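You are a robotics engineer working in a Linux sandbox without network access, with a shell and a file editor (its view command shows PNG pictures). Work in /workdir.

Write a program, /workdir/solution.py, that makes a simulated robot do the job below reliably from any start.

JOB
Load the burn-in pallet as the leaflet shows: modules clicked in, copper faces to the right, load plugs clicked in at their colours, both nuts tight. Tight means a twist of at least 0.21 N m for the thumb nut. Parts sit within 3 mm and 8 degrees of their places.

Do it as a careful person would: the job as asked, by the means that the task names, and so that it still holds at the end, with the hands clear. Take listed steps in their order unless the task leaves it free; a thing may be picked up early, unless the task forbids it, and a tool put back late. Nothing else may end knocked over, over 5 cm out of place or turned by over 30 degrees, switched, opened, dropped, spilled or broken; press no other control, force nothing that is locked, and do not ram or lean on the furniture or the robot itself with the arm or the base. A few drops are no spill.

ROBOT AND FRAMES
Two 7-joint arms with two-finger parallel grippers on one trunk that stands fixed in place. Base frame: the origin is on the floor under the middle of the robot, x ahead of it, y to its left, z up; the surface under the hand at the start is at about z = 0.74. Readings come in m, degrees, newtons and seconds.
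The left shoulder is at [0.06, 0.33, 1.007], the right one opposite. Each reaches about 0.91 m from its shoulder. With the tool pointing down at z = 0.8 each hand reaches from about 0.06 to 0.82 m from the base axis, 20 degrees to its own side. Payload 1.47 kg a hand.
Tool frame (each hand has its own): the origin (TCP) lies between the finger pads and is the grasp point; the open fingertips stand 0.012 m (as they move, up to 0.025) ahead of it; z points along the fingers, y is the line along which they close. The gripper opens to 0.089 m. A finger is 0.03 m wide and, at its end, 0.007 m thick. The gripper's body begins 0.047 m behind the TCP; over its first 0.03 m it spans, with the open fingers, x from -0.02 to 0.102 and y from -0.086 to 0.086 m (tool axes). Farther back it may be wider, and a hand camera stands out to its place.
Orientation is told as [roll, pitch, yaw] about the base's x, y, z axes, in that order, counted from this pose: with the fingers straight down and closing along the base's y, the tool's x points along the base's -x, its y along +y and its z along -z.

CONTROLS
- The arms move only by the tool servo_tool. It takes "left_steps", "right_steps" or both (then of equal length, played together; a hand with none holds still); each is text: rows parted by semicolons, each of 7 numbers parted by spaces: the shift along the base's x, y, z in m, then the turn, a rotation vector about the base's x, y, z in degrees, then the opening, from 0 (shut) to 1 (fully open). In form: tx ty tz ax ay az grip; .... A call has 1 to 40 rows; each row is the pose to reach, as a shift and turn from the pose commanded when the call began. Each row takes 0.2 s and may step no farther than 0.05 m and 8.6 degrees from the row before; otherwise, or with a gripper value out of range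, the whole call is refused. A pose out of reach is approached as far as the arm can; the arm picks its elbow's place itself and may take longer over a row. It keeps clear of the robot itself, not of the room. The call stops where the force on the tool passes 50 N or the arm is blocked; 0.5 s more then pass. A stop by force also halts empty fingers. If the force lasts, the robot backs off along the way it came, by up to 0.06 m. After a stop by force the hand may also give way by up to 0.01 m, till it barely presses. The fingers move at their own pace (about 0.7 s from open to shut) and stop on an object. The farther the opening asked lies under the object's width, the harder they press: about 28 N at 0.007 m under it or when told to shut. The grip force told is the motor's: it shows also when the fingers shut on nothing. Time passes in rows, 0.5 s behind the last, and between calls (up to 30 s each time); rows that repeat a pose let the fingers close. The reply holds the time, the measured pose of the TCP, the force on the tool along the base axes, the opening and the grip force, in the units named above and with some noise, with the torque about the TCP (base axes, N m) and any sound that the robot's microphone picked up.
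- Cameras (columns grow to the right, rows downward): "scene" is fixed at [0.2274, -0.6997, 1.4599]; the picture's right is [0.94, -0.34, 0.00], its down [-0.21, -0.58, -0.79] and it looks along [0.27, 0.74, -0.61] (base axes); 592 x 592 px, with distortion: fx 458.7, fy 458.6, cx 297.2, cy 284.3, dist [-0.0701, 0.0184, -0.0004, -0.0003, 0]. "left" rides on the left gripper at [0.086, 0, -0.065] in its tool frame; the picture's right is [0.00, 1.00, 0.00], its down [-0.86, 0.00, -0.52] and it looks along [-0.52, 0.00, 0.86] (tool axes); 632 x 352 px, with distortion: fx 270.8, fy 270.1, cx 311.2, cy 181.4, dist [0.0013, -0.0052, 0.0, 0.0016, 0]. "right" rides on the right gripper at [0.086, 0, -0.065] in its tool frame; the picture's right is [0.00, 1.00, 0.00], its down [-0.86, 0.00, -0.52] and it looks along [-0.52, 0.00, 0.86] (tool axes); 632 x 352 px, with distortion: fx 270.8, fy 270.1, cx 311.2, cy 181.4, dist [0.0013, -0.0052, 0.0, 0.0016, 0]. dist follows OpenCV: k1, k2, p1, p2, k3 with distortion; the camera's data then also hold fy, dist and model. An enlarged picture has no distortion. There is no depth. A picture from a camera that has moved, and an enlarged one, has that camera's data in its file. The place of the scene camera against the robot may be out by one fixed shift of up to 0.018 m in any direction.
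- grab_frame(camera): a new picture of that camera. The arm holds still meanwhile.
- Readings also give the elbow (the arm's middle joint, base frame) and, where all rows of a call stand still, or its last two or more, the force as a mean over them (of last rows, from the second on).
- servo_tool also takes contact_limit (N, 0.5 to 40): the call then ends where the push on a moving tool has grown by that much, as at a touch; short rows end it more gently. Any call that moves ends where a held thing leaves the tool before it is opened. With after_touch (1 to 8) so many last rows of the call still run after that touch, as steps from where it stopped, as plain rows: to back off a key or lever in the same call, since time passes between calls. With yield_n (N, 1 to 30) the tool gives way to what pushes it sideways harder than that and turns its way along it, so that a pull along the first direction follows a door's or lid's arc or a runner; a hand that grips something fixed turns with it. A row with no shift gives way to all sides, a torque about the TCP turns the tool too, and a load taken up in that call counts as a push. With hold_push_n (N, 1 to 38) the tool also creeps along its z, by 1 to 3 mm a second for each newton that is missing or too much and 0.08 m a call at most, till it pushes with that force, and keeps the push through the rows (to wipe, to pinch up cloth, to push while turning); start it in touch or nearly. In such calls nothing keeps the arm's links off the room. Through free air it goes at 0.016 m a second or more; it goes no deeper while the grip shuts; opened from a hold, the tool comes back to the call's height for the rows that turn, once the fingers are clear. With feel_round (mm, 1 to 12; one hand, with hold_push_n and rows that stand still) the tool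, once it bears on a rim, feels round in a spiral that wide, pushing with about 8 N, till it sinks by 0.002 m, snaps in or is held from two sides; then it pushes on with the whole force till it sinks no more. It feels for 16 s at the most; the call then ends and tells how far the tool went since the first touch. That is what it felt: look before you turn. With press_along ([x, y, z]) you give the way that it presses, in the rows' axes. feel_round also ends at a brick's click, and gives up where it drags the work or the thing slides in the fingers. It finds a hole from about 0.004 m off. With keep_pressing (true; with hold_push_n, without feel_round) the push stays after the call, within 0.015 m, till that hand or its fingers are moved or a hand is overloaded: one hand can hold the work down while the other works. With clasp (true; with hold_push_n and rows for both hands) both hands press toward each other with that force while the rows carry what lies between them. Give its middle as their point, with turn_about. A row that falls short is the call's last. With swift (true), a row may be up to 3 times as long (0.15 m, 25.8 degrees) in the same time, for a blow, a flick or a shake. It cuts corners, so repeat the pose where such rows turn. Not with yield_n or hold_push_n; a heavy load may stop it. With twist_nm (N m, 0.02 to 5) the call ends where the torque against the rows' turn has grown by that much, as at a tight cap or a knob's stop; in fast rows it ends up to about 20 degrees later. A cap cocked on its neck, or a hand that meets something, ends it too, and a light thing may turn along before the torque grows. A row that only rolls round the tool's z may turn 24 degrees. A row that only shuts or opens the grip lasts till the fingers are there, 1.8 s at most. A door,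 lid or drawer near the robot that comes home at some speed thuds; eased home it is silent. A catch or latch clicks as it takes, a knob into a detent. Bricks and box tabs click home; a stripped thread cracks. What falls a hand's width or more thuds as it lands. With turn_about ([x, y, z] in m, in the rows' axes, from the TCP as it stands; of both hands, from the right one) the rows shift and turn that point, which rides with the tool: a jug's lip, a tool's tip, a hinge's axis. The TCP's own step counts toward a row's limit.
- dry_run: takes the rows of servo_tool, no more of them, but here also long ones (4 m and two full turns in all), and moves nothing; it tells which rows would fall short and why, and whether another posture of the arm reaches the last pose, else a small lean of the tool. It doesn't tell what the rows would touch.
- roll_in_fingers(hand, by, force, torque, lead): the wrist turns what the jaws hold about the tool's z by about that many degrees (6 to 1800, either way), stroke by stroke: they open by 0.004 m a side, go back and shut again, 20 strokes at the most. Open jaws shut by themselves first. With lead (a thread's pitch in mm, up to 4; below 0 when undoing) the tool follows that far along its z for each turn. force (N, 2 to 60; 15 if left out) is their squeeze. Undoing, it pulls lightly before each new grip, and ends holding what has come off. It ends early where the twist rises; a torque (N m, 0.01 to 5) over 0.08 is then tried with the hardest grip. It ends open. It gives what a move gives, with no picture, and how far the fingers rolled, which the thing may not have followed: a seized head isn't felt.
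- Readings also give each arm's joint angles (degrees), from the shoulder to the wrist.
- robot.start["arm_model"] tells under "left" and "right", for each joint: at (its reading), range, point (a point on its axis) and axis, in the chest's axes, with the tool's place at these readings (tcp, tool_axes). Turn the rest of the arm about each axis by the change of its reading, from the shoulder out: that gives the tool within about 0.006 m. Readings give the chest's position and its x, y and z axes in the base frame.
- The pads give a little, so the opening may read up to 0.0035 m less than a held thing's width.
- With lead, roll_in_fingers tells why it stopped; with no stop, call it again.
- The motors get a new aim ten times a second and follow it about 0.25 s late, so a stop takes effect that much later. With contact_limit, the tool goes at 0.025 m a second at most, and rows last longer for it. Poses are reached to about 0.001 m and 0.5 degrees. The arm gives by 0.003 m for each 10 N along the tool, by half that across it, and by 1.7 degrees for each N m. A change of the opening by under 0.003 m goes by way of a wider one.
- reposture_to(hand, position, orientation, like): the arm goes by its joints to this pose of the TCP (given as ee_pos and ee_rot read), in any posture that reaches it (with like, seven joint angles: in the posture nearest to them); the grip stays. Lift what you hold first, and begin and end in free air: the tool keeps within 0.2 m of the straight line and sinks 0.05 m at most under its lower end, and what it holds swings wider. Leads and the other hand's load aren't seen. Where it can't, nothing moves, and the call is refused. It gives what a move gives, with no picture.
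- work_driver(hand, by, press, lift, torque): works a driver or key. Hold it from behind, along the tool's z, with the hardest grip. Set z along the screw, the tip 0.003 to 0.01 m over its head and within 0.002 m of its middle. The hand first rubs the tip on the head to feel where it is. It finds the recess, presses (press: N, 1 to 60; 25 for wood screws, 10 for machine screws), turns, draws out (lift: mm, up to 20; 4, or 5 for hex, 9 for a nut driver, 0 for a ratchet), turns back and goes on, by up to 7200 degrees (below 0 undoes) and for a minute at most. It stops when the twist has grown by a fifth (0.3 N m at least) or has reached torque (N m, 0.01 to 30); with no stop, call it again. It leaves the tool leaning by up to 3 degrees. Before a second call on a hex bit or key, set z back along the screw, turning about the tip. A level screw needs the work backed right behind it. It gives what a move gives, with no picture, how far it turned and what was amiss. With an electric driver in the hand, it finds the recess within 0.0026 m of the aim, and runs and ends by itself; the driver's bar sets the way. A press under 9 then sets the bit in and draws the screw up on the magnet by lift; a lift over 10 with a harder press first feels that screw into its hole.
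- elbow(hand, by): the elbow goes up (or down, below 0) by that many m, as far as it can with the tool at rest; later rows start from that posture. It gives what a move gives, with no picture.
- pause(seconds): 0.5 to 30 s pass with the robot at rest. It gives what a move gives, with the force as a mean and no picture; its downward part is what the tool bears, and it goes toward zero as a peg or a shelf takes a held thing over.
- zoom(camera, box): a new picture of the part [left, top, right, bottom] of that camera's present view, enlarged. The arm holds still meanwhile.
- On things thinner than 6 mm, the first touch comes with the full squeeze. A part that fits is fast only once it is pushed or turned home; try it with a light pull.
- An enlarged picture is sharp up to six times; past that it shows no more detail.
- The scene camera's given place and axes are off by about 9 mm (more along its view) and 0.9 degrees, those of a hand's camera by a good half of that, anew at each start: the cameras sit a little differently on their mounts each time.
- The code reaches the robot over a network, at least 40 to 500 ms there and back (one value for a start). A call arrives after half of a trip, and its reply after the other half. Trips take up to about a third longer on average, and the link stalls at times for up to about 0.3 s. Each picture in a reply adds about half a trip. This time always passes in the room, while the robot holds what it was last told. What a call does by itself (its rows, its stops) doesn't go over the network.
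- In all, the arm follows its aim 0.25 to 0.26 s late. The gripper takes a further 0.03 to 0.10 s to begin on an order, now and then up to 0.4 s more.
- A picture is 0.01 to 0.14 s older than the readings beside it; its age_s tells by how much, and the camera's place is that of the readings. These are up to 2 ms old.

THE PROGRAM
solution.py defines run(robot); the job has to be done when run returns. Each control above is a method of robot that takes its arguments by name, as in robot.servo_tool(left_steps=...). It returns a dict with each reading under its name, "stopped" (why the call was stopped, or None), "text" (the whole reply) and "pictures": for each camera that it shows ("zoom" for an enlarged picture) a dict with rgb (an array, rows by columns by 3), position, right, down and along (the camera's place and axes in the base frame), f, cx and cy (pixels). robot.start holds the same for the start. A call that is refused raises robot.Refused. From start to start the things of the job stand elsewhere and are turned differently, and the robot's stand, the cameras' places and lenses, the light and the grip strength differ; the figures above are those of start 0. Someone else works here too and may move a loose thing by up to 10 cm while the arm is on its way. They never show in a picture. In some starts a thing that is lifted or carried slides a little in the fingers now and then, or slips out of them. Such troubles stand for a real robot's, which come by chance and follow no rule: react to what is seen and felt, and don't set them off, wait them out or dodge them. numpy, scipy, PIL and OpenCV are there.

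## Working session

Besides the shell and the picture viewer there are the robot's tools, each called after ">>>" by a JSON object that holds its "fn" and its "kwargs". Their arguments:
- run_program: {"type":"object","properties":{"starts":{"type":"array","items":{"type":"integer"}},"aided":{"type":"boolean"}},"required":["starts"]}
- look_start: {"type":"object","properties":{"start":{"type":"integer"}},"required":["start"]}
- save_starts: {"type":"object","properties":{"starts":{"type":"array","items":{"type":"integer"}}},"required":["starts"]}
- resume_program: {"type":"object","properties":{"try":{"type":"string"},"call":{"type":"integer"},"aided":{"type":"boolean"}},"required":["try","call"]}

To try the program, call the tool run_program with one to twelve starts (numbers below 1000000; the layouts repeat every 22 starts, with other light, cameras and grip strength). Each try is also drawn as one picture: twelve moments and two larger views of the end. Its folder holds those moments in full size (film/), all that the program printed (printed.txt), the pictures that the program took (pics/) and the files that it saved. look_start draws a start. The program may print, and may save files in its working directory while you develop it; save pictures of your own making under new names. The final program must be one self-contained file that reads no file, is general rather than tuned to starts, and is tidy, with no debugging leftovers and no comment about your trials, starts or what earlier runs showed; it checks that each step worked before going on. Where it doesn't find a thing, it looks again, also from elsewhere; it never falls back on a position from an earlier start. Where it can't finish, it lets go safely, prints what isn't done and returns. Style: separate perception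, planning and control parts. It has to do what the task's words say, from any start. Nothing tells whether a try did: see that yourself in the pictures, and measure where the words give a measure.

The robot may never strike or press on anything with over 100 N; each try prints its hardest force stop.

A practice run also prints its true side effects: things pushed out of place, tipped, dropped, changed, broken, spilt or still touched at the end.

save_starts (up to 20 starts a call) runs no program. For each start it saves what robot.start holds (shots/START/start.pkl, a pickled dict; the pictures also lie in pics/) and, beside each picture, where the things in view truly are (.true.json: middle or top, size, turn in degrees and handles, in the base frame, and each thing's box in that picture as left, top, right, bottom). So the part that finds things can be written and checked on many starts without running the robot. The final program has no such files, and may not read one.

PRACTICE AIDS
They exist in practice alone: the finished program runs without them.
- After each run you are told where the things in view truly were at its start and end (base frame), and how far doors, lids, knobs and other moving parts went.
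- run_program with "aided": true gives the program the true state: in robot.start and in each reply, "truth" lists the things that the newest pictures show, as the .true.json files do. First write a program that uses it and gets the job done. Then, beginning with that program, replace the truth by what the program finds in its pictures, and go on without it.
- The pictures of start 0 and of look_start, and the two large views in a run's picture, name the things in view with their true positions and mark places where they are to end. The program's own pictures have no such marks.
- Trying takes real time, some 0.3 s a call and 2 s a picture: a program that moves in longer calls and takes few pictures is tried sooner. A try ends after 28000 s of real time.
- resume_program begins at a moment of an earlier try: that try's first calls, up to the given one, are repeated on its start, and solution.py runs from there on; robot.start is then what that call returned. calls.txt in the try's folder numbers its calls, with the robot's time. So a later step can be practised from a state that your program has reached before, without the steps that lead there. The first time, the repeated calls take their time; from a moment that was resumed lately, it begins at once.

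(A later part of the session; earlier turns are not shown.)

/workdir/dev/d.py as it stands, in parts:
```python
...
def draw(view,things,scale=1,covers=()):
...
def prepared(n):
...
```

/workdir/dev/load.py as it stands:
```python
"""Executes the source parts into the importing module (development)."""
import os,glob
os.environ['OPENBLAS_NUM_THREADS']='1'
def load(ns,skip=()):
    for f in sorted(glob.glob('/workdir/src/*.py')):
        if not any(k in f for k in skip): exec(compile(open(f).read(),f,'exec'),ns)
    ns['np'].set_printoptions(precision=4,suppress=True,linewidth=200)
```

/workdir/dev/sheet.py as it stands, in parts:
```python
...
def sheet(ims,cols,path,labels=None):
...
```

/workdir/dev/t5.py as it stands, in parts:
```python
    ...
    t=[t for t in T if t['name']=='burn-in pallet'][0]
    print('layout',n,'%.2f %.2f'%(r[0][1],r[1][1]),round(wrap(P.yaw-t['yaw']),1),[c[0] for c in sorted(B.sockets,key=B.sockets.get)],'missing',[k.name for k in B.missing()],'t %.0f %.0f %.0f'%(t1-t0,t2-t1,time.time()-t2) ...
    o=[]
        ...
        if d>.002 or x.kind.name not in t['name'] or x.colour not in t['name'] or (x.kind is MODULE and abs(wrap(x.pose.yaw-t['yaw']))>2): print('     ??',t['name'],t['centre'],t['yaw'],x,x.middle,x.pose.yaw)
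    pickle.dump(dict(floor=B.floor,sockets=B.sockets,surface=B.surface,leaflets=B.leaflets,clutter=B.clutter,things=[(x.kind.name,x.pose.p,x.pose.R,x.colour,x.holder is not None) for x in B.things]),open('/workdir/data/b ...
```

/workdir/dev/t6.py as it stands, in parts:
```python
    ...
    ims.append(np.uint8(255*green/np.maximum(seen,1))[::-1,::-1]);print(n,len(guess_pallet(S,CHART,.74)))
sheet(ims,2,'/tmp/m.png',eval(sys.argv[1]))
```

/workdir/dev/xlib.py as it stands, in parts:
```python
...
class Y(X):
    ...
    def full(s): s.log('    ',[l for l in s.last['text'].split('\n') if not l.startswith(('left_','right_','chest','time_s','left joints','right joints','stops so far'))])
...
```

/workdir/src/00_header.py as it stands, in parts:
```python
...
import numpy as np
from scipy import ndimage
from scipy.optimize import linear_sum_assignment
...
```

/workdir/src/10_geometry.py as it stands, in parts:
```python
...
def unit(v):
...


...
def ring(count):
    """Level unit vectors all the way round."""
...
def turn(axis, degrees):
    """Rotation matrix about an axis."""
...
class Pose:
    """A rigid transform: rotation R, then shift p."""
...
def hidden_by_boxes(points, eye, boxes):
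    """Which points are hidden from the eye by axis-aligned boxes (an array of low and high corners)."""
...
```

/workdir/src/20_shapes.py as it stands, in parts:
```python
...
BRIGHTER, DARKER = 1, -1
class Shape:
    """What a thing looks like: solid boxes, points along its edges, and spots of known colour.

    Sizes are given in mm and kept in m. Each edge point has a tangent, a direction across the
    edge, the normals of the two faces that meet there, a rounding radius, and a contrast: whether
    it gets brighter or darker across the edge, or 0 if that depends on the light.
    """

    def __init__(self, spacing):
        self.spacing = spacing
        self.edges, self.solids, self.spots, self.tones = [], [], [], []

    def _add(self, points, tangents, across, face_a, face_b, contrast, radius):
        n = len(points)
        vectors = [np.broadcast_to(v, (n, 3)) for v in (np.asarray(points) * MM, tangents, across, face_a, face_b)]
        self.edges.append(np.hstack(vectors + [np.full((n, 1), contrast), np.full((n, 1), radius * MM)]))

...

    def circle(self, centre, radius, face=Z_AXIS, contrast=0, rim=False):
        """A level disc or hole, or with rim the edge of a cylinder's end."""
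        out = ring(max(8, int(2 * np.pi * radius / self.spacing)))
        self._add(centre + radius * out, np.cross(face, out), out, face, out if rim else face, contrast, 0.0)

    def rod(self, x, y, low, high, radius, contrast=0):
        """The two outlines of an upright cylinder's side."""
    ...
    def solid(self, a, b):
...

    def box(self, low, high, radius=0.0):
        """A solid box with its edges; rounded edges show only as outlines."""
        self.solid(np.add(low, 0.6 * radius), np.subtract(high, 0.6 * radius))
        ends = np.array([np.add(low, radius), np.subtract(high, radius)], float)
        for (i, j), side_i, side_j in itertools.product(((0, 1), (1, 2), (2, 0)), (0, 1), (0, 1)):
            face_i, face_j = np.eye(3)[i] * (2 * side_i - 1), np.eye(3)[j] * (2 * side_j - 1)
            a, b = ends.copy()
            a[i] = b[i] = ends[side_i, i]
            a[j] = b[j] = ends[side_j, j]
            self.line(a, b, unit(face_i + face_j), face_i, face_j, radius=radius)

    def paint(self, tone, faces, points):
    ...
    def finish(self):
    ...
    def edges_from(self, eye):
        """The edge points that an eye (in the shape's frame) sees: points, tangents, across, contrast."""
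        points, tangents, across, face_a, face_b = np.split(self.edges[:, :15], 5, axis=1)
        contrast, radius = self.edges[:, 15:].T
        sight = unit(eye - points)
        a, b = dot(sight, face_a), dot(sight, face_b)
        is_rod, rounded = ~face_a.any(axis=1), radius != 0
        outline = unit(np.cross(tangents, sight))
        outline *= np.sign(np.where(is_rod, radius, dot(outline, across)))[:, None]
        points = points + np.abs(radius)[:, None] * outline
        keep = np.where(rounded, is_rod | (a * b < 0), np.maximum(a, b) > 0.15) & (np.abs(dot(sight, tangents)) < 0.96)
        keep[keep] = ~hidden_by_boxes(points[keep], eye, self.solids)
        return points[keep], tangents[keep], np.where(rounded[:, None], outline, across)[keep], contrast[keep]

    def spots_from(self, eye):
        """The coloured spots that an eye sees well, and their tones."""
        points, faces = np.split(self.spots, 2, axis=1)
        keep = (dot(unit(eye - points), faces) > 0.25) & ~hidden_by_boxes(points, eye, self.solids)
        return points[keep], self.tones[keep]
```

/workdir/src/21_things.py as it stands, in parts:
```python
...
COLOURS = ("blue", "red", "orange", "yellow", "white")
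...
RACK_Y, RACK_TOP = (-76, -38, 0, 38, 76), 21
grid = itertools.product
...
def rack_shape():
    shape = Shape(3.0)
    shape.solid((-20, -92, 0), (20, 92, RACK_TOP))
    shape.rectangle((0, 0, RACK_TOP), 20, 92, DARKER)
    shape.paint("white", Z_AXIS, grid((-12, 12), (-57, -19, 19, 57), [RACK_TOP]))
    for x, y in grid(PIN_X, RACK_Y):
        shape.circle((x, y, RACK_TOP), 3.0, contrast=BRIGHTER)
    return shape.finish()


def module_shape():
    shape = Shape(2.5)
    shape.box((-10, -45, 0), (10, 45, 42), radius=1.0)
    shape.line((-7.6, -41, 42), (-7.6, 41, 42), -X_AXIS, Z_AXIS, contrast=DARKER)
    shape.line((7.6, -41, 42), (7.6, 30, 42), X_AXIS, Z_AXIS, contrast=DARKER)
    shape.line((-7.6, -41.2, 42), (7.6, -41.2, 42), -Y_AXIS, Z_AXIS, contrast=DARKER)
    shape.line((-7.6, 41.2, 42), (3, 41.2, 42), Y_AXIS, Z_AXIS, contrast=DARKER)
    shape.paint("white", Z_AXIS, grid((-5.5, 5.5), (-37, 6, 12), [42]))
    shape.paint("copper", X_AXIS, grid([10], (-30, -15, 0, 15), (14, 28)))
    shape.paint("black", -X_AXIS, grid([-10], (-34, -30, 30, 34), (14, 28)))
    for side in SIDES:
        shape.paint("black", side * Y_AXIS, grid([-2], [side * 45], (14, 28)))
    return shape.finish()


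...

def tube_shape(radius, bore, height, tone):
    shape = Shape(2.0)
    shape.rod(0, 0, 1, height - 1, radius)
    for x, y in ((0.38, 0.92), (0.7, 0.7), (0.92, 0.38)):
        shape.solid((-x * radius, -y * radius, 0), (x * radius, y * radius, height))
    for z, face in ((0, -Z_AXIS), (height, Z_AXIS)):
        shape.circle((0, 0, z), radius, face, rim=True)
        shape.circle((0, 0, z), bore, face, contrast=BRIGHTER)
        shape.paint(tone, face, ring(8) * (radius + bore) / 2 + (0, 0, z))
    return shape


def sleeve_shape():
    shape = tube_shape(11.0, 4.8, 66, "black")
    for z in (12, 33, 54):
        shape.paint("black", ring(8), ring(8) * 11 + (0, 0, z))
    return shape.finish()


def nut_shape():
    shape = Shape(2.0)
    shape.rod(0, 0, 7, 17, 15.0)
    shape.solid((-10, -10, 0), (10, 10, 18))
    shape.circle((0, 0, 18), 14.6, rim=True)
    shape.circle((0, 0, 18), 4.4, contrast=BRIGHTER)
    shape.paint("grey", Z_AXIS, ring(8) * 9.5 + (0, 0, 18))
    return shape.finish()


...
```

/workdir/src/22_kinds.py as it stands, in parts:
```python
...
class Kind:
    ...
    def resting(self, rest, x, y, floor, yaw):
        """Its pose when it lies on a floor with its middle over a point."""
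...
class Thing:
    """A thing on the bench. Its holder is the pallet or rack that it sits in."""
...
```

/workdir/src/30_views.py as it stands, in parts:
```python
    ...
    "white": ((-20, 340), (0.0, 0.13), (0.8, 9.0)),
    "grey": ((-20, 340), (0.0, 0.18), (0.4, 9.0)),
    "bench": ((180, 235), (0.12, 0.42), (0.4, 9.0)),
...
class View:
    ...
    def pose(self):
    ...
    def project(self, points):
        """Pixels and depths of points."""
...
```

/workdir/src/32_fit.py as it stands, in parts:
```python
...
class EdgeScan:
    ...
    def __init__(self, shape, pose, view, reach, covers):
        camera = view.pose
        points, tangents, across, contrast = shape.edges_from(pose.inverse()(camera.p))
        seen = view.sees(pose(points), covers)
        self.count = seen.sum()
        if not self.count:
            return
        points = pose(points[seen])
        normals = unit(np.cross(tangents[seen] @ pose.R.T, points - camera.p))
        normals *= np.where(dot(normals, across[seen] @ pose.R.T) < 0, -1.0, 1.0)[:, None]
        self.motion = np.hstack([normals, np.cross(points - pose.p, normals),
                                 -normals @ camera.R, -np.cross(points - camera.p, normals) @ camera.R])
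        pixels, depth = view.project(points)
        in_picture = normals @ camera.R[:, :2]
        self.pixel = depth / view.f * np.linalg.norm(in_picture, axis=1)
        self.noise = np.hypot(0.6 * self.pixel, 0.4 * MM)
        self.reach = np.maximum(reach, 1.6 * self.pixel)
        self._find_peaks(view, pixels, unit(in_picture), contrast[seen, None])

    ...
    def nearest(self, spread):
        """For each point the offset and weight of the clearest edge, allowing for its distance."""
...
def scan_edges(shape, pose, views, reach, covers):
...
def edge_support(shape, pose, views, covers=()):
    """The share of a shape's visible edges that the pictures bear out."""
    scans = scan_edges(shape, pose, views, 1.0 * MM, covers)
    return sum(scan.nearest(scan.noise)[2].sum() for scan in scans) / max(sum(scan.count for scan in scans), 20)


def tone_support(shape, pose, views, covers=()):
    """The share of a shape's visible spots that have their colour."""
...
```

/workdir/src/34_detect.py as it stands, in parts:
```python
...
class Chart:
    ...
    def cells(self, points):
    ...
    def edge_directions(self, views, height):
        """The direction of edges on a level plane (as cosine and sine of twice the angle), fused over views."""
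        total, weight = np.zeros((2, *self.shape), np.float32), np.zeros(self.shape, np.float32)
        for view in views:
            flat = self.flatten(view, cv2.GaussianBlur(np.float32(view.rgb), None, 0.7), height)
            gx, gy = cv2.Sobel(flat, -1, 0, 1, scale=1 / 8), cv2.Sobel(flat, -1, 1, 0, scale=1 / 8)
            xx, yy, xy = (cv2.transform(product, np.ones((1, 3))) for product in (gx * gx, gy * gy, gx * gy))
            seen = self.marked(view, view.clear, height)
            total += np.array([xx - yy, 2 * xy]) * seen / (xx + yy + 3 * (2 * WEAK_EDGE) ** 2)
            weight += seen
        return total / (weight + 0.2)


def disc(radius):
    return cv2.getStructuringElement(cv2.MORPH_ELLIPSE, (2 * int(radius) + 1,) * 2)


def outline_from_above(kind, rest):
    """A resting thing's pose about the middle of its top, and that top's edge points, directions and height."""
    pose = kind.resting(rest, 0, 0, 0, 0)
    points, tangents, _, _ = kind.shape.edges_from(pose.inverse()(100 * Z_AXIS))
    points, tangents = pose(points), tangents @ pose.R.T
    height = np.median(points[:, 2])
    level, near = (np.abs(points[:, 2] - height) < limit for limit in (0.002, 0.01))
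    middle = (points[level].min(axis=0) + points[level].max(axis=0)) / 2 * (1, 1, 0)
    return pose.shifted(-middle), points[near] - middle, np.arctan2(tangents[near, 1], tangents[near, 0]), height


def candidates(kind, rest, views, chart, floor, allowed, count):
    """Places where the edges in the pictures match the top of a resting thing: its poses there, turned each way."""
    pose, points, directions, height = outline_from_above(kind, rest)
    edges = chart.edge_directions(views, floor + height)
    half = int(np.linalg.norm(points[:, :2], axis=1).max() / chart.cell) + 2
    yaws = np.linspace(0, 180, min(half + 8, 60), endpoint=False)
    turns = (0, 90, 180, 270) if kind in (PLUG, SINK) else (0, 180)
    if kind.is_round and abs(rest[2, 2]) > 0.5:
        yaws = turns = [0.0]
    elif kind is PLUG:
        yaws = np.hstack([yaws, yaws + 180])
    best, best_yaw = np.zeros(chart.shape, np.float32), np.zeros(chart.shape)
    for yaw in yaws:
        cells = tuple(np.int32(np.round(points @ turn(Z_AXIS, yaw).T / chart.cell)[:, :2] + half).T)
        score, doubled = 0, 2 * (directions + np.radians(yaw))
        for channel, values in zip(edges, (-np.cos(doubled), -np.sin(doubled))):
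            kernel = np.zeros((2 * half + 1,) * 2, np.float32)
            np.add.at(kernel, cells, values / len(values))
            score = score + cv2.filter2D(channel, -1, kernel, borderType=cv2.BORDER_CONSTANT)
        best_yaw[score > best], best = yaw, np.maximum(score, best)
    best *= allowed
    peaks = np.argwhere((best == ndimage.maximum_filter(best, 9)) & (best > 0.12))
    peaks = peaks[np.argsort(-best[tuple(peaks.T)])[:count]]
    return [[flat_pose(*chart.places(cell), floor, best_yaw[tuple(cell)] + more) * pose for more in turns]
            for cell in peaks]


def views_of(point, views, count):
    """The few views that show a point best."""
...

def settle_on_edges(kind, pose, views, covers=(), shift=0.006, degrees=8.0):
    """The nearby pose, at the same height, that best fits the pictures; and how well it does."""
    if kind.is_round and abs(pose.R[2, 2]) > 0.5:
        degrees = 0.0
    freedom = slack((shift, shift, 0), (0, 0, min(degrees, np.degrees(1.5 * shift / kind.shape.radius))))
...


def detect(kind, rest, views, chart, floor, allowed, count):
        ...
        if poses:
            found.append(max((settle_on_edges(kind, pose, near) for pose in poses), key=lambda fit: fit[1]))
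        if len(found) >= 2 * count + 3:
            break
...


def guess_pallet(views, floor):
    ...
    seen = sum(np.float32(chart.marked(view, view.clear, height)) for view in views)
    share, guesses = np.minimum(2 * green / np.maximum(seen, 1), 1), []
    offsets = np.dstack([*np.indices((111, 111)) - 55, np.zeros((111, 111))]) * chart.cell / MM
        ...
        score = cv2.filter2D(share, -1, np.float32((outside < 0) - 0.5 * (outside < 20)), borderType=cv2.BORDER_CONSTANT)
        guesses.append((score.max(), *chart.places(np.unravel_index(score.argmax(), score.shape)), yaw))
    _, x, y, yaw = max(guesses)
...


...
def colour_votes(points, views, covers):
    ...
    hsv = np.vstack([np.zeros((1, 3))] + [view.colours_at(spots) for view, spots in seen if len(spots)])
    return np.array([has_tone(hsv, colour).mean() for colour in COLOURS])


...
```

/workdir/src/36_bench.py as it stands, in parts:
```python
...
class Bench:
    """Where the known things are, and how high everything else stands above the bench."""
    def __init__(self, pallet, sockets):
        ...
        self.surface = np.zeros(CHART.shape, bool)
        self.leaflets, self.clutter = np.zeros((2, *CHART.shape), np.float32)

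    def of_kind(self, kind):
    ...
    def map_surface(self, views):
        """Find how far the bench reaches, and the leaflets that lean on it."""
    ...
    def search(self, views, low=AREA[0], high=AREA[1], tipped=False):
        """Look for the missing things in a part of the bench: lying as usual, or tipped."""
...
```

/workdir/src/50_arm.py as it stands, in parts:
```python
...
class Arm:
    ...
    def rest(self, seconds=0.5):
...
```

```bash
cat /tmp/a.txt /tmp/b.txt
```

```text
layout 0 0.79 0.87 0.0 ['w', 'y', 'o', 'r', 'b'] missing [] t 14 75 3
     rack 0.73/0.00 module 0.70/0.29 sink 0.73/0.23 plug 0.54/0.43 sleeve 0.54/0.37 bar 0.91/0.00 nut 0.72/0.40 racked ['0.23', '0.20', '0.85', '0.17', '0.15']
layout 1 0.75 0.81 0.1 ['w', 'y', 'o', 'r', 'b'] missing ['rack', 'load plug'] t 14 65 2
     rack 1.00/0.33 module 0.63/0.21 sink 0.63/0.25 plug 0.69/0.40 sleeve 0.51/0.51 bar 0.89/0.00 nut 0.59/0.32 racked []
     ?? long sleeve [0.728, 0.434, 0.773] 104.0 sleeve [0.6701 0.3735 0.7727] 0.0
     ?? white load plug [0.676, -0.259, 0.768] 7.0 thumb nut [ 0.611  -0.3063  0.7487] 0.0
     ?? yellow load plug [0.686, -0.334, 0.768] 7.0 thumb nut [ 0.611  -0.3063  0.7487] 0.0
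layout 2 0.85 0.87 -0.3 ['w', 'y', 'o', 'r', 'b'] missing [] t 10 56 2
     rack 0.66/0.00 module 0.84/0.19 sink 0.84/0.25 plug 0.52/0.41 sleeve 0.85/0.61 bar 0.87/0.00 nut 0.77/0.46 racked ['0.83', '0.13', '0.21', '0.19', '0.87']
layout 3 0.83 0.87 0.0 ['w', 'y', 'o', 'r', 'b'] missing [] t 10 50 2
     rack 0.70/0.00 module 0.71/0.24 sink 0.65/0.28 plug 0.52/0.43 sleeve 0.67/0.35 bar 0.88/0.00 nut 0.73/0.29 racked ['0.18', '0.16', '0.82', '0.14', '0.11']
layout 4 0.83 0.87 -0.4 ['w', 'y', 'o', 'r', 'b'] missing ['load plug', 'thumb nut'] t 9 49 1
     rack 0.80/0.00 module 0.78/0.27 sink 0.77/0.24 plug 0.69/0.44 sleeve 0.69/0.41 bar 0.89/0.00 nut 0.69/0.36 racked ['0.25', '0.15', '0.23', '0.65', '0.15']
layout 5 0.86 0.87 -0.3 ['w', 'y', 'o', 'r', 'b'] missing ['load plug'] t 12 50 1
     rack 0.91/0.00 module 0.87/0.17 sink 0.71/0.27 plug 0.62/0.42 sleeve 0.90/0.61 bar 0.90/0.00 nut 0.79/0.38 racked ['0.09', '0.16', '0.15', '0.22', '0.09']
     ?? heat sink [0.665, -0.452, 0.767] -90.0 heat sink [ 0.6648 -0.4575  0.7664] 89.92108307801556
     ?? white load plug [0.547, -0.235, 0.748] -2.0 blue load plug [ 0.6231 -0.2831  0.7474] -133.44977529927675
layout 6 0.86 0.80 0.0 ['w', 'y', 'o', 'r', 'b'] missing [] t 6 48 1
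     rack 0.66/0.00 module 0.80/0.11 sink 0.63/0.21 plug 0.70/0.43 sleeve 0.84/0.51 bar 0.91/0.00 nut 0.53/0.28 racked ['0.10', '0.15', '0.54', '0.50', '0.14']
layout 7 0.89 0.80 -0.5 ['w', 'y', 'o', 'r', 'b'] missing [] t 8 48 1
     rack 0.56/0.00 module 0.81/0.32 sink 0.59/0.28 plug 0.60/0.41 sleeve 0.81/0.54 bar 0.90/0.00 nut 0.82/0.36 racked ['0.13', '0.78', '0.16', '0.18', '0.68']
layout 10 0.84 0.85 -0.5 ['w', 'y', 'o', 'r', 'b'] missing ['rack', 'load plug'] t 14 76 3
     rack 1.00/0.40 module 0.78/0.17 sink 0.72/0.25 plug 0.72/0.43 sleeve 0.75/0.61 bar 0.91/0.00 nut 0.77/0.29 racked []
     ?? white load plug [0.697, -0.26, 0.768] 2.0 heat sink [ 0.6158 -0.3025  0.7663] 28.98284533172666
layout 11 0.85 0.89 0.3 ['w', 'y', 'o', 'r', 'b'] missing [] t 14 64 2
     rack 0.94/0.00 module 0.80/0.28 sink 0.79/0.28 plug 0.61/0.43 sleeve 0.77/0.38 bar 0.93/0.00 nut 0.76/0.38 racked ['0.24', '0.17', '0.14', '0.16', '0.16']
layout 12 0.84 0.81 0.0 ['w', 'y', 'o', 'r', 'b'] missing [] t 10 57 2
     rack 0.59/0.00 module 0.77/0.25 sink 0.71/0.26 plug 0.69/0.44 sleeve 0.86/0.43 bar 0.88/0.00 nut 0.72/0.32 racked ['0.12', '0.60', '0.18', '0.79', '0.16']
layout 13 0.85 0.86 -0.1 ['w', 'y', 'o', 'r', 'b'] missing ['heat sink'] t 9 51 2
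     rack 0.67/0.00 module 0.77/0.25 sink 0.73/0.19 plug 0.67/0.42 sleeve 0.70/0.41 bar 0.90/0.00 nut 0.73/0.30 racked ['0.16', '0.20', '0.73', '0.51', '0.15']
     ?? heat sink [0.326, -0.258, 0.767] 24.0 heat sink [ 0.4123 -0.1252  0.7663] 137.26294474018837
layout 14 0.84 0.86 0.3 ['w', 'y', 'o', 'r', 'b'] missing ['rack', 'load plug'] t 7 49 1
     rack 1.00/0.42 module 0.75/0.24 sink 0.75/0.25 plug 0.73/0.45 sleeve 0.67/0.49 bar 0.90/0.00 nut 0.66/0.35 racked []
     ?? white load plug [0.669, -0.251, 0.768] 5.0 heat sink [ 0.5992 -0.2684  0.7664] 152.73961660608018
layout 15 0.87 0.77 0.3 ['w', 'y', 'o', 'r', 'b'] missing [] t 11 49 1
     rack 0.67/0.00 module 0.77/0.21 sink 0.59/0.23 plug 0.61/0.43 sleeve 0.75/0.40 bar 0.89/0.00 nut 0.55/0.29 racked ['0.11', '0.54', '0.15', '0.14', '0.07']
layout 16 0.83 0.84 0.1 ['w', 'y', 'o', 'r', 'b'] missing ['load plug'] t 7 48 1
     rack 0.63/0.00 module 0.76/0.18 sink 0.64/0.23 plug 0.68/0.49 sleeve 0.75/0.42 bar 0.90/0.00 nut 0.71/0.31 racked ['0.11', '0.17', '0.59', '0.22', '0.78']
     ?? white load plug [0.636, -0.191, 0.748] 123.0 blue load plug [ 0.6983 -0.2151  0.7677] -0.08860411767335602
layout 17 0.86 0.86 -0.2 ['w', 'y', 'o', 'r', 'b'] missing [] t 8 49 1
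     rack 0.94/0.00 module 0.83/0.27 sink 0.76/0.26 plug 0.64/0.43 sleeve 0.79/0.41 bar 0.89/0.00 nut 0.80/0.39 racked ['0.18', '0.10', '0.15', '0.12', '0.10']
```

```bash
cd /workdir/dev; sleep 45; cat >> d.py <<'E'
KINDS={k.name:k for k in (PALLET,RACK,*PARTS)}
def bench_of(n):
    D=pickle.load(open('/workdir/data/bench%d.pkl'%n,'rb'));th=D['things']
    B=Bench(Pose(*th[0][1:3]),D['sockets']);B.surface,B.leaflets,B.clutter=D['surface'],D['leaflets'],D['clutter']
    for name,p,R,c,h in th[1:]: B.things.append(Thing(KINDS[name],Pose(p,R),c,B.of_kind(RACK)[0] if h else None))
    return B
def crop(view,thing,size=44,scale=3,over=True,label=''):
    u,v=view.project(thing.middle)[0];im=draw(view,[(thing.kind.shape,thing.pose)] if over else [],scale)
    im=cv2.getRectSubPix(im,(2*size*scale,2*size*scale),(float(u*scale),float(v*scale)));cv2.putText(im,label,(3,14),0,.5,(255,255,0),1);return im
E
cat > t7.py <<'E'
from d import *
import cProfile,pstats
V,T,cams,P=prepared(1);S=V[:6]+V[10:16];B=Bench(P,{});B.map_surface(S)
pr=cProfile.Profile();pr.enable();F=B.search(S);pr.disable();pstats.Stats(pr).sort_stats('cumtime').print_stats(22)
ims=[]
def show(t):
    vs=views_of(t.middle,S,4)
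    r=[crop(v,t,label='%.2f %.2f'%(edge_support(t.kind.shape,t.pose,[v]),tone_support(t.kind.shape,t.pose,[v]))) for v in vs];return r+[r[0]*0]*(4-len(r))
for m,t in F:
    if t.kind is SLEEVE and m>.45 or t.kind is RACK and m>.3: ims+=show(t);print(t,m,t.middle)
for n,k,xy in ((5,PLUG,(.547,-.235,-2)),(16,PLUG,(.636,-.191,123))):
    V,T,cams,P=prepared(n);S=V[:6]+V[10:16]
    p,m=settle_on_edges(k,k.resting(k.rests[0],*xy[:2],P.p[2],xy[2]),views_of(np.array([*xy[:2],.75]),S,4));print(m);ims+=show(Thing(k,p))
sheet(ims,8,'/tmp/m.png')
E
python3 t7.py 2>&1 | cut -c1-150 | grep -v '^$'; tail -n 8 /tmp/a.txt /tmp/b.txt
```

```text
         2644104 function calls (2641836 primitive calls) in 49.227 seconds
   Ordered by: cumulative time
   List reduced from 291 to 22 due to restriction <22>
   ncalls  tottime  percall  cumtime  percall filename:lineno(function)
        1    0.001    0.001   49.228   49.228 /workdir/src/36_bench.py:113(search)
        7    0.007    0.001   48.952    6.993 /workdir/src/34_detect.py:116(detect)
        7    0.400    0.057   37.741    5.392 /workdir/src/34_detect.py:74(candidates)
      442   35.266    0.080   35.266    0.080 {filter2D}
   679/99    0.001    0.000   10.113    0.102 {built-in method builtins.max}
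      201    0.000    0.000   10.112    0.050 /workdir/src/34_detect.py:123(<genexpr>)
      145    0.005    0.000   10.112    0.070 /workdir/src/34_detect.py:107(settle_on_edges)
      725    0.006    0.000    6.110    0.008 /workdir/src/32_fit.py:66(scan_edges)
     3025    0.015    0.000    6.105    0.002 /workdir/src/32_fit.py:67(<genexpr>)
     2300    0.261    0.000    6.090    0.003 /workdir/src/32_fit.py:21(__init__)
      145    0.052    0.000    4.867    0.034 /workdir/src/32_fit.py:70(search_shape)
     3976    0.083    0.000    4.015    0.001 {built-in method builtins.sum}
      145    0.161    0.001    3.813    0.026 /workdir/src/32_fit.py:80(fit_shape)
      605    0.017    0.000    3.093    0.005 /workdir/src/32_fit.py:76(<genexpr>)
      460    0.620    0.001    3.076    0.007 /workdir/src/32_fit.py:58(votes)
     2300    0.760    0.000    2.807    0.001 /workdir/src/32_fit.py:40(_find_peaks)
        7    0.760    0.109    1.907    0.272 /workdir/src/34_detect.py:46(edge_directions)
     6573    0.144    0.000    1.629    0.000 /workdir/src/30_views.py:71(sees)
      145    0.001    0.000    1.408    0.010 /workdir/src/32_fit.py:124(likeness)
     2307    0.285    0.000    1.239    0.001 /workdir/src/20_shapes.py:72(edges_from)
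      145    0.001    0.000    1.152    0.008 /workdir/src/32_fit.py:105(edge_support)
rack 0.3261798921034059 [ 0.6811 -0.2963  0.7502]
sleeve 0.5910226297670392 [0.6701 0.3735 0.7727]
sleeve 0.5138822300505839 [ 0.6    -0.5492  0.7727]
sleeve 0.50899921536917 [0.7284 0.4341 0.7727]
0.39640135398048554
0.4949995223080472
==> /tmp/a.txt <==
     rack 0.66/0.00 module 0.80/0.11 sink 0.63/0.21 plug 0.70/0.43 sleeve 0.84/0.51 bar 0.91/0.00 nut 0.53/0.28 racked ['0.10', '0.15', '0.54', '0.50', '0.14']
layout 7 0.89 0.80 -0.5 ['w', 'y', 'o', 'r', 'b'] missing [] t 8 48 1
     rack 0.56/0.00 module 0.81/0.32 sink 0.59/0.28 plug 0.60/0.41 sleeve 0.81/0.54 bar 0.90/0.00 nut 0.82/0.36 racked ['0.13', '0.78', '0.16', '0.18', '0.68']
layout 8 0.86 0.86 -0.5 ['w', 'y', 'o', 'r', 'b'] missing ['rack', 'load plug'] t 8 59 1
     rack 1.00/0.39 module 0.85/0.12 sink 0.73/0.24 plug 0.71/0.48 sleeve 0.89/0.48 bar 0.92/0.00 nut 0.71/0.39 racked []
     ?? white load plug [0.771, -0.314, 0.748] -166.0 yellow load plug [ 0.8025 -0.4399  0.7478] 94.44846964030775
layout 9 0.81 0.84 0.1 ['w', 'y', 'o', 'r', 'b'] missing [] t 9 54 2
     rack 0.73/0.00 module 0.72/0.27 sink 0.76/0.21 plug 0.68/0.42 sleeve 0.61/0.41 bar 0.89/0.00 nut 0.70/0.31 racked ['0.78', '0.63', '0.21', '0.15', '0.12']

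==> /tmp/b.txt <==
layout 17 0.86 0.86 -0.2 ['w', 'y', 'o', 'r', 'b'] missing [] t 8 49 1
     rack 0.94/0.00 module 0.83/0.27 sink 0.76/0.26 plug 0.64/0.43 sleeve 0.79/0.41 bar 0.89/0.00 nut 0.80/0.39 racked ['0.18', '0.10', '0.15', '0.12', '0.10']
layout 18 0.88 0.85 -0.5 ['w', 'y', 'o', 'r', 'b'] missing ['power module'] t 8 57 2
     rack 0.74/0.00 module 0.86/0.20 sink 0.79/0.26 plug 0.59/0.41 sleeve 0.87/0.32 bar 0.91/0.00 nut 0.77/0.36 racked ['0.25', '0.84', '0.18', '0.17', '0.16']
     ?? power module [0.314, 0.348, 0.761] -39.0 sleeve [0.3654 0.2768 0.7725] 0.0
layout 19 0.82 0.82 -0.3 ['w', 'y', 'o', 'r', 'b'] missing ['load plug'] t 10 51 3
     rack 0.73/0.00 module 0.73/0.32 sink 0.69/0.24 plug 0.69/0.48 sleeve 0.64/0.40 bar 0.89/0.00 nut 0.66/0.32 racked ['0.13', '0.77', '0.16', '0.11', '0.11']
     ?? white load plug [0.655, -0.195, 0.748] 79.0 red load plug [ 0.6161 -0.2689  0.7477] -79.54819423848078
```

View /tmp/m.png

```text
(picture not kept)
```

```bash
cd /workdir; python3 - <<'E'
def edit(f,*pairs):
    s=open(f).read()
    for a,b in pairs:
        assert a in s,(f,a)
        s=s.replace(a,b)
    open(f,'w').write(s)
edit('src/00_header.py',('from scipy import ndimage','from scipy import fft, ndimage'))
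edit('src/20_shapes.py',
('''    it gets brighter or darker across the edge, or 0 if that depends on the light.
''','''    it gets brighter or darker across the edge, or 0 if that depends on the light. Faint edges help
    a fit where they show, and are not missed where they don't.
'''),
('face_a, face_b, contrast, radius):','face_a, face_b, contrast, radius=0.0, faint=False):'),
('[np.full((n, 1), contrast), np.full((n, 1), radius * MM)]','[np.tile((contrast, radius * MM, faint), (n, 1))]'),
('contrast=0, rim=False):','contrast=0, rim=False, faint=False):'),
('contrast, 0.0)','contrast, faint=faint)'),
('''    def box(self, low, high, radius=0.0):
        """A solid box with its edges; rounded edges show only as outlines."""''','''    def box(self, low, high, radius, creases=True):
        """A solid box with rounded edges; without creases they show only as outlines."""
        self.creases = creases'''),
('''        self.spacing = spacing
''','''        self.spacing, self.creases = spacing, True
'''),
('''points, tangents, across, contrast."""''','''points, tangents, across, contrast, faint."""'''),
('contrast, radius = self','contrast, radius, faint = self'),
)
s=open('src/20_shapes.py').read()
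a=s.index('        is_rod, rounded');b=s.index('    def spots_from')
s=s[:a]+'''        is_rod, is_crease = ~face_a.any(axis=1), (np.minimum(a, b) > 0) & (dot(face_a, face_b) < 0.5) & (contrast == 0)
        outline = unit(np.cross(tangents, sight))
        outline *= np.sign(np.where(is_rod, radius, dot(outline, across)))[:, None]
        across = np.where(((radius != 0) & ~is_crease)[:, None], outline, across)
        points = points + np.abs(radius)[:, None] * across
        keep = (is_rod | (np.maximum(a, b) > 0.15)) & (np.abs(dot(sight, tangents)) < 0.96)
        keep &= ~is_crease | (self.creases & (np.minimum(a, b) > 0.15))
        keep[keep] = ~hidden_by_boxes(points[keep], eye, self.solids)
        return points[keep], tangents[keep], across[keep], contrast[keep], (is_crease | (faint > 0))[keep]

'''+s[b:]
open('src/20_shapes.py','w').write(s)
s=open('src/21_things.py').read()
a=s.index('def tube_shape');b=s.index('def nut_shape')
s=s[:a]+'''def sleeve_shape():
    shape = Shape(2.0)
    shape.rod(0, 0, 1, 65, 11.0, BRIGHTER)
    for x, y in ((4.2, 10.1), (7.7, 7.7), (10.1, 4.2)):
        shape.solid((-x, -y, 0), (x, y, 66))
    for z, face in ((0, -Z_AXIS), (66, Z_AXIS)):
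        shape.circle((0, 0, z), 11.0, face, rim=True)
        shape.circle((0, 0, z), 4.8, face, BRIGHTER, faint=True)
        shape.paint("black", face, ring(8) * 8 + (0, 0, z))
    for z in (12, 33, 54):
        shape.paint("black", ring(8), ring(8) * 11 + (0, 0, z))
    return shape.finish()


'''+s[b:]
open('src/21_things.py','w').write(s)
edit('src/21_things.py',
('''shape.paint("white", Z_AXIS, grid((-12, 12), (-57, -19, 19, 57), [RACK_TOP]))''','''shape.paint("plug", Z_AXIS, grid((-17, 17), (-88, -57, -19, 19, 57, 88), [RACK_TOP]))'''),
('3.0, contrast=BRIGHTER)','3.0, contrast=BRIGHTER, faint=True)'),
('(10, 45, 42), radius=1.0)','(10, 45, 42), radius=1.0, creases=False)'))
edit('src/30_views.py',('for colour in COLOURS]','for colour in (*COLOURS, "grey")]'),('"grey": ((-20, 340), (0.0, 0.18), (0.4, 9.0))','"grey": ((-20, 340), (0.0, 0.17), (0.35, 9.0))'))
edit('src/32_fit.py',('across, contrast = shape','across, contrast, faint = shape'),
('        points = pose(points[seen])\n','        points, self.faint = pose(points[seen]), faint[seen]\n'),
('''    scans = scan_edges(shape, pose, views, 1.0 * MM, covers)
    return sum(scan.nearest(scan.noise)[2].sum() for scan in scans) / max(sum(scan.count for scan in scans), 20)''',
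'''    hits = [scan.nearest(scan.noise)[2][~scan.faint] for scan in scan_edges(shape, pose, views, 1.0 * MM, covers)]
    return sum(map(np.sum, hits)) / max(sum(map(len, hits)), 20)'''))
s=open('src/34_detect.py').read()
s=s.replace('points, tangents, _, _ = kind','points, tangents, *_ = kind')
a=s.index('    edges = chart.edge_directions');b=s.index('    best *= allowed')
s=s[:a]+'''    edges = Matcher(chart.edge_directions(views, floor + height))
    yaws = np.linspace(0, 180, min(int(kind.shape.radius / chart.cell) + 8, 60), endpoint=False)
    turns = (0, 90, 180, 270) if kind in (PLUG, SINK) else (0, 180)
    if kind.is_round and abs(rest[2, 2]) > 0.5:
        yaws = turns = [0.0]
    elif kind is PLUG:
        yaws = np.hstack([yaws, yaws + 180])
    best, best_yaw = np.zeros(chart.shape, np.float32), np.zeros(chart.shape)
    for yaw in yaws:
        across = -np.exp(2j * (directions + np.radians(yaw)))
        score = edges.match(points @ turn(Z_AXIS, yaw).T / chart.cell, across / len(across))
        best_yaw[score > best], best = yaw, np.maximum(score, best)
'''+s[b:]
s=s.replace('''        """The direction of edges on a level plane (as cosine and sine of twice the angle), fused over views."""
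        total, weight = np.zeros((2, *self.shape), np.float32), np.zeros(self.shape, np.float32)''','''        """The direction across edges on a level plane, as a complex number of twice the angle, fused over views."""
        total, weight = np.zeros(self.shape, np.complex64), np.zeros(self.shape, np.float32)''')
s=s.replace('np.array([xx - yy, 2 * xy]) * seen','(xx - yy + 2j * xy) * seen')
s=s.replace('''def disc(radius):''','''class Matcher:
    """Slides patterns of weighted cells over a chart's values."""

    def __init__(self, values):
        self.shape = values.shape
        self.spectrum = fft.fft2(np.complex64(values), [fft.next_fast_len(count + 40) for count in self.shape])

    def match(self, cells, weights):
        pattern = np.zeros_like(self.spectrum)
        np.add.at(pattern, tuple((np.int32(np.round(cells[:, :2])) % pattern.shape).T), weights)
        return fft.ifft2(self.spectrum * fft.fft2(pattern).conj()).real[:self.shape[0], :self.shape[1]]


def disc(radius):''')
a=s.index('    share, guesses = np.minimum');b=s.index('        guesses.append')
s=s[:a]+'''    share, guesses = Matcher(np.minimum(2 * green / np.maximum(seen, 1), 1)), []
    points = np.array(list(grid(range(-188, 189, 4), range(-104, 105, 4), [0])))
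    weights = np.where((np.abs(points) < PALLET.high).all(axis=1), 1.0, -1.0)
    for yaw in range(0, 180, 2):
        score = share.match(points @ turn(Z_AXIS, yaw).T * MM / chart.cell, weights)
'''+s[b:]
s=s.replace('''            found.append(max((settle_on_edges(kind, pose, near) for pose in poses), key=lambda fit: fit[1]))
''','''            pose, match = max((settle_on_edges(kind, pose, near) for pose in poses), key=lambda fit: fit[1])
            found.append((pose, match * (0.8 if len(near) == 1 else 1.0)))
''').replace('shift=0.006, degrees=8.0','shift=0.008, degrees=8.0')
open('src/34_detect.py','w').write(s)
E
cd dev; python3 -u t5.py "range(0,10)" > /tmp/a.txt 2>&1 & cd /workdir/dev; python3 -u t5.py "range(10,20)" > /tmp/b.txt 2>&1; wait; cat /tmp/a.txt /tmp/b.txt | sed "s/\['w', 'y', 'o', 'r', 'b'\]//; s/'//g"
```

```text
layout 0 0.79 0.87 0.0  missing [] t 11 36 2
     rack 0.89/0.00 module 0.71/0.37 sink 0.75/0.28 plug 0.55/0.37 sleeve 0.54/0.46 bar 0.90/0.00 nut 0.77/0.41 racked [0.14, 0.22, 0.81, 0.23, 0.17]
layout 1 0.75 0.81 0.1  missing [] t 10 29 3
     rack 0.57/0.18 module 0.65/0.14 sink 0.64/0.25 plug 0.72/0.44 sleeve 0.53/0.51 bar 0.89/0.00 nut 0.68/0.28 racked [0.60, 0.65, 0.51, 0.63, 0.11]
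layout 2 0.85 0.87 -0.3  missing [] t 26 35 2
     rack 0.75/0.00 module 0.83/0.15 sink 0.84/0.30 plug 0.60/0.43 sleeve 0.89/0.63 bar 0.94/0.00 nut 0.82/0.47 racked [0.83, 0.16, 0.13, 0.19, 0.83]
layout 3 0.83 0.87 0.0  missing [] t 16 36 3
     rack 0.87/0.00 module 0.72/0.37 sink 0.65/0.29 plug 0.64/0.40 sleeve 0.67/0.44 bar 0.88/0.00 nut 0.74/0.26 racked [0.17, 0.20, 0.79, 0.18, 0.15]
layout 4 0.83 0.87 -0.4  missing [load plug, thumb nut] t 10 36 2
     rack 0.84/0.00 module 0.80/0.24 sink 0.78/0.26 plug 0.70/0.43 sleeve 0.74/0.49 bar 0.90/0.00 nut 0.75/0.35 racked [0.21, 0.13, 0.20, 0.79, 0.21]
layout 5 0.86 0.87 -0.3  missing [] t 7 26 2
     rack 0.93/0.00 module 0.86/0.16 sink 0.80/0.27 plug 0.60/0.38 sleeve 0.94/0.61 bar 0.95/0.00 nut 0.79/0.40 racked [0.07, 0.09, 0.12, 0.12, 0.11]
layout 6 0.86 0.80 0.0  missing [] t 11 21 2
     rack 0.84/0.20 module 0.80/0.10 sink 0.65/0.23 plug 0.66/0.44 sleeve 0.87/0.51 bar 0.90/0.00 nut 0.57/0.27 racked [0.11, 0.66, 0.55, 0.13, 0.04]
layout 7 0.89 0.80 -0.5  missing [] t 11 27 2
     rack 0.79/0.00 module 0.82/0.28 sink 0.58/0.26 plug 0.68/0.40 sleeve 0.83/0.39 bar 0.91/0.00 nut 0.82/0.34 racked [0.08, 0.78, 0.18, 0.18, 0.63]
     ?? heat sink [0.501, -0.268, 0.767] -75.0 heat sink [ 0.5029 -0.2754  0.7666] 105.7893728832319
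layout 8 0.86 0.86 -0.5  missing [] t 7 32 3
     rack 0.88/0.00 module 0.86/0.10 sink 0.75/0.22 plug 0.66/0.46 sleeve 0.93/0.56 bar 0.92/0.00 nut 0.74/0.42 racked [0.07, 0.09, 0.14, 0.10, 0.11]
layout 9 0.81 0.84 0.1  missing [] t 9 29 2
     rack 0.84/0.00 module 0.72/0.27 sink 0.77/0.24 plug 0.73/0.45 sleeve 0.67/0.49 bar 0.88/0.00 nut 0.72/0.32 racked [0.75, 0.71, 0.21, 0.12, 0.11]
layout 10 0.84 0.85 -0.5  missing [] t 11 35 2
     rack 0.70/0.23 module 0.77/0.16 sink 0.73/0.26 plug 0.76/0.42 sleeve 0.79/0.61 bar 0.92/0.00 nut 0.78/0.22 racked [0.09, 0.08, 0.60, 0.68, 0.80]
layout 11 0.85 0.89 0.3  missing [] t 10 30 2
     rack 0.96/0.00 module 0.80/0.28 sink 0.81/0.21 plug 0.67/0.40 sleeve 0.81/0.46 bar 0.93/0.00 nut 0.78/0.33 racked [0.16, 0.14, 0.20, 0.19, 0.19]
layout 12 0.84 0.81 0.0  missing [] t 25 35 2
     rack 0.84/0.00 module 0.76/0.19 sink 0.73/0.25 plug 0.73/0.37 sleeve 0.91/0.50 bar 0.91/0.00 nut 0.72/0.33 racked [0.14, 0.78, 0.19, 0.67, 0.13]
layout 13 0.85 0.86 -0.1  missing [heat sink] t 16 34 3
     rack 0.85/0.00 module 0.78/0.20 sink 0.75/0.25 plug 0.72/0.36 sleeve 0.74/0.50 bar 0.93/0.00 nut 0.75/0.30 racked [0.12, 0.21, 0.76, 0.60, 0.18]
     ?? heat sink [0.326, -0.258, 0.767] 24.0 heat sink [ 0.4123 -0.1252  0.7663] 137.2617174727264
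layout 14 0.84 0.86 0.3  missing [] t 10 37 2
     rack 0.76/0.23 module 0.76/0.26 sink 0.77/0.24 plug 0.79/0.44 sleeve 0.70/0.57 bar 0.91/0.00 nut 0.66/0.27 racked [0.08, 0.13, 0.60, 0.68, 0.79]
layout 15 0.87 0.77 0.3  missing [] t 9 26 2
     rack 0.78/0.00 module 0.80/0.16 sink 0.60/0.24 plug 0.59/0.44 sleeve 0.80/0.45 bar 0.89/0.00 nut 0.59/0.29 racked [0.09, 0.10, 0.16, 0.62, 0.09]
layout 16 0.83 0.84 0.1  missing [] t 10 22 1
     rack 0.81/0.00 module 0.79/0.20 sink 0.67/0.21 plug 0.69/0.47 sleeve 0.78/0.46 bar 0.90/0.00 nut 0.74/0.31 racked [0.08, 0.18, 0.53, 0.21, 0.78]
layout 17 0.86 0.86 -0.2  missing [] t 11 26 2
     rack 0.97/0.00 module 0.83/0.23 sink 0.78/0.27 plug 0.67/0.41 sleeve 0.87/0.50 bar 0.90/0.00 nut 0.80/0.38 racked [0.08, 0.11, 0.11, 0.09, 0.05]
layout 18 0.88 0.85 -0.5  missing [power module] t 9 30 3
     rack 0.92/0.00 module 0.87/0.19 sink 0.81/0.28 plug 0.68/0.42 sleeve 0.92/0.36 bar 0.92/0.00 nut 0.77/0.35 racked [0.20, 0.23, 0.20, 0.83, 0.25]
     ?? power module [0.314, 0.348, 0.761] -39.0 sleeve [0.3654 0.2768 0.7725] 0.0
layout 19 0.82 0.82 -0.3  missing [] t 10 30 2
     rack 0.90/0.00 module 0.74/0.25 sink 0.71/0.24 plug 0.65/0.44 sleeve 0.67/0.51 bar 0.90/0.00 nut 0.73/0.32 racked [0.16, 0.77, 0.15, 0.14, 0.12]
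```

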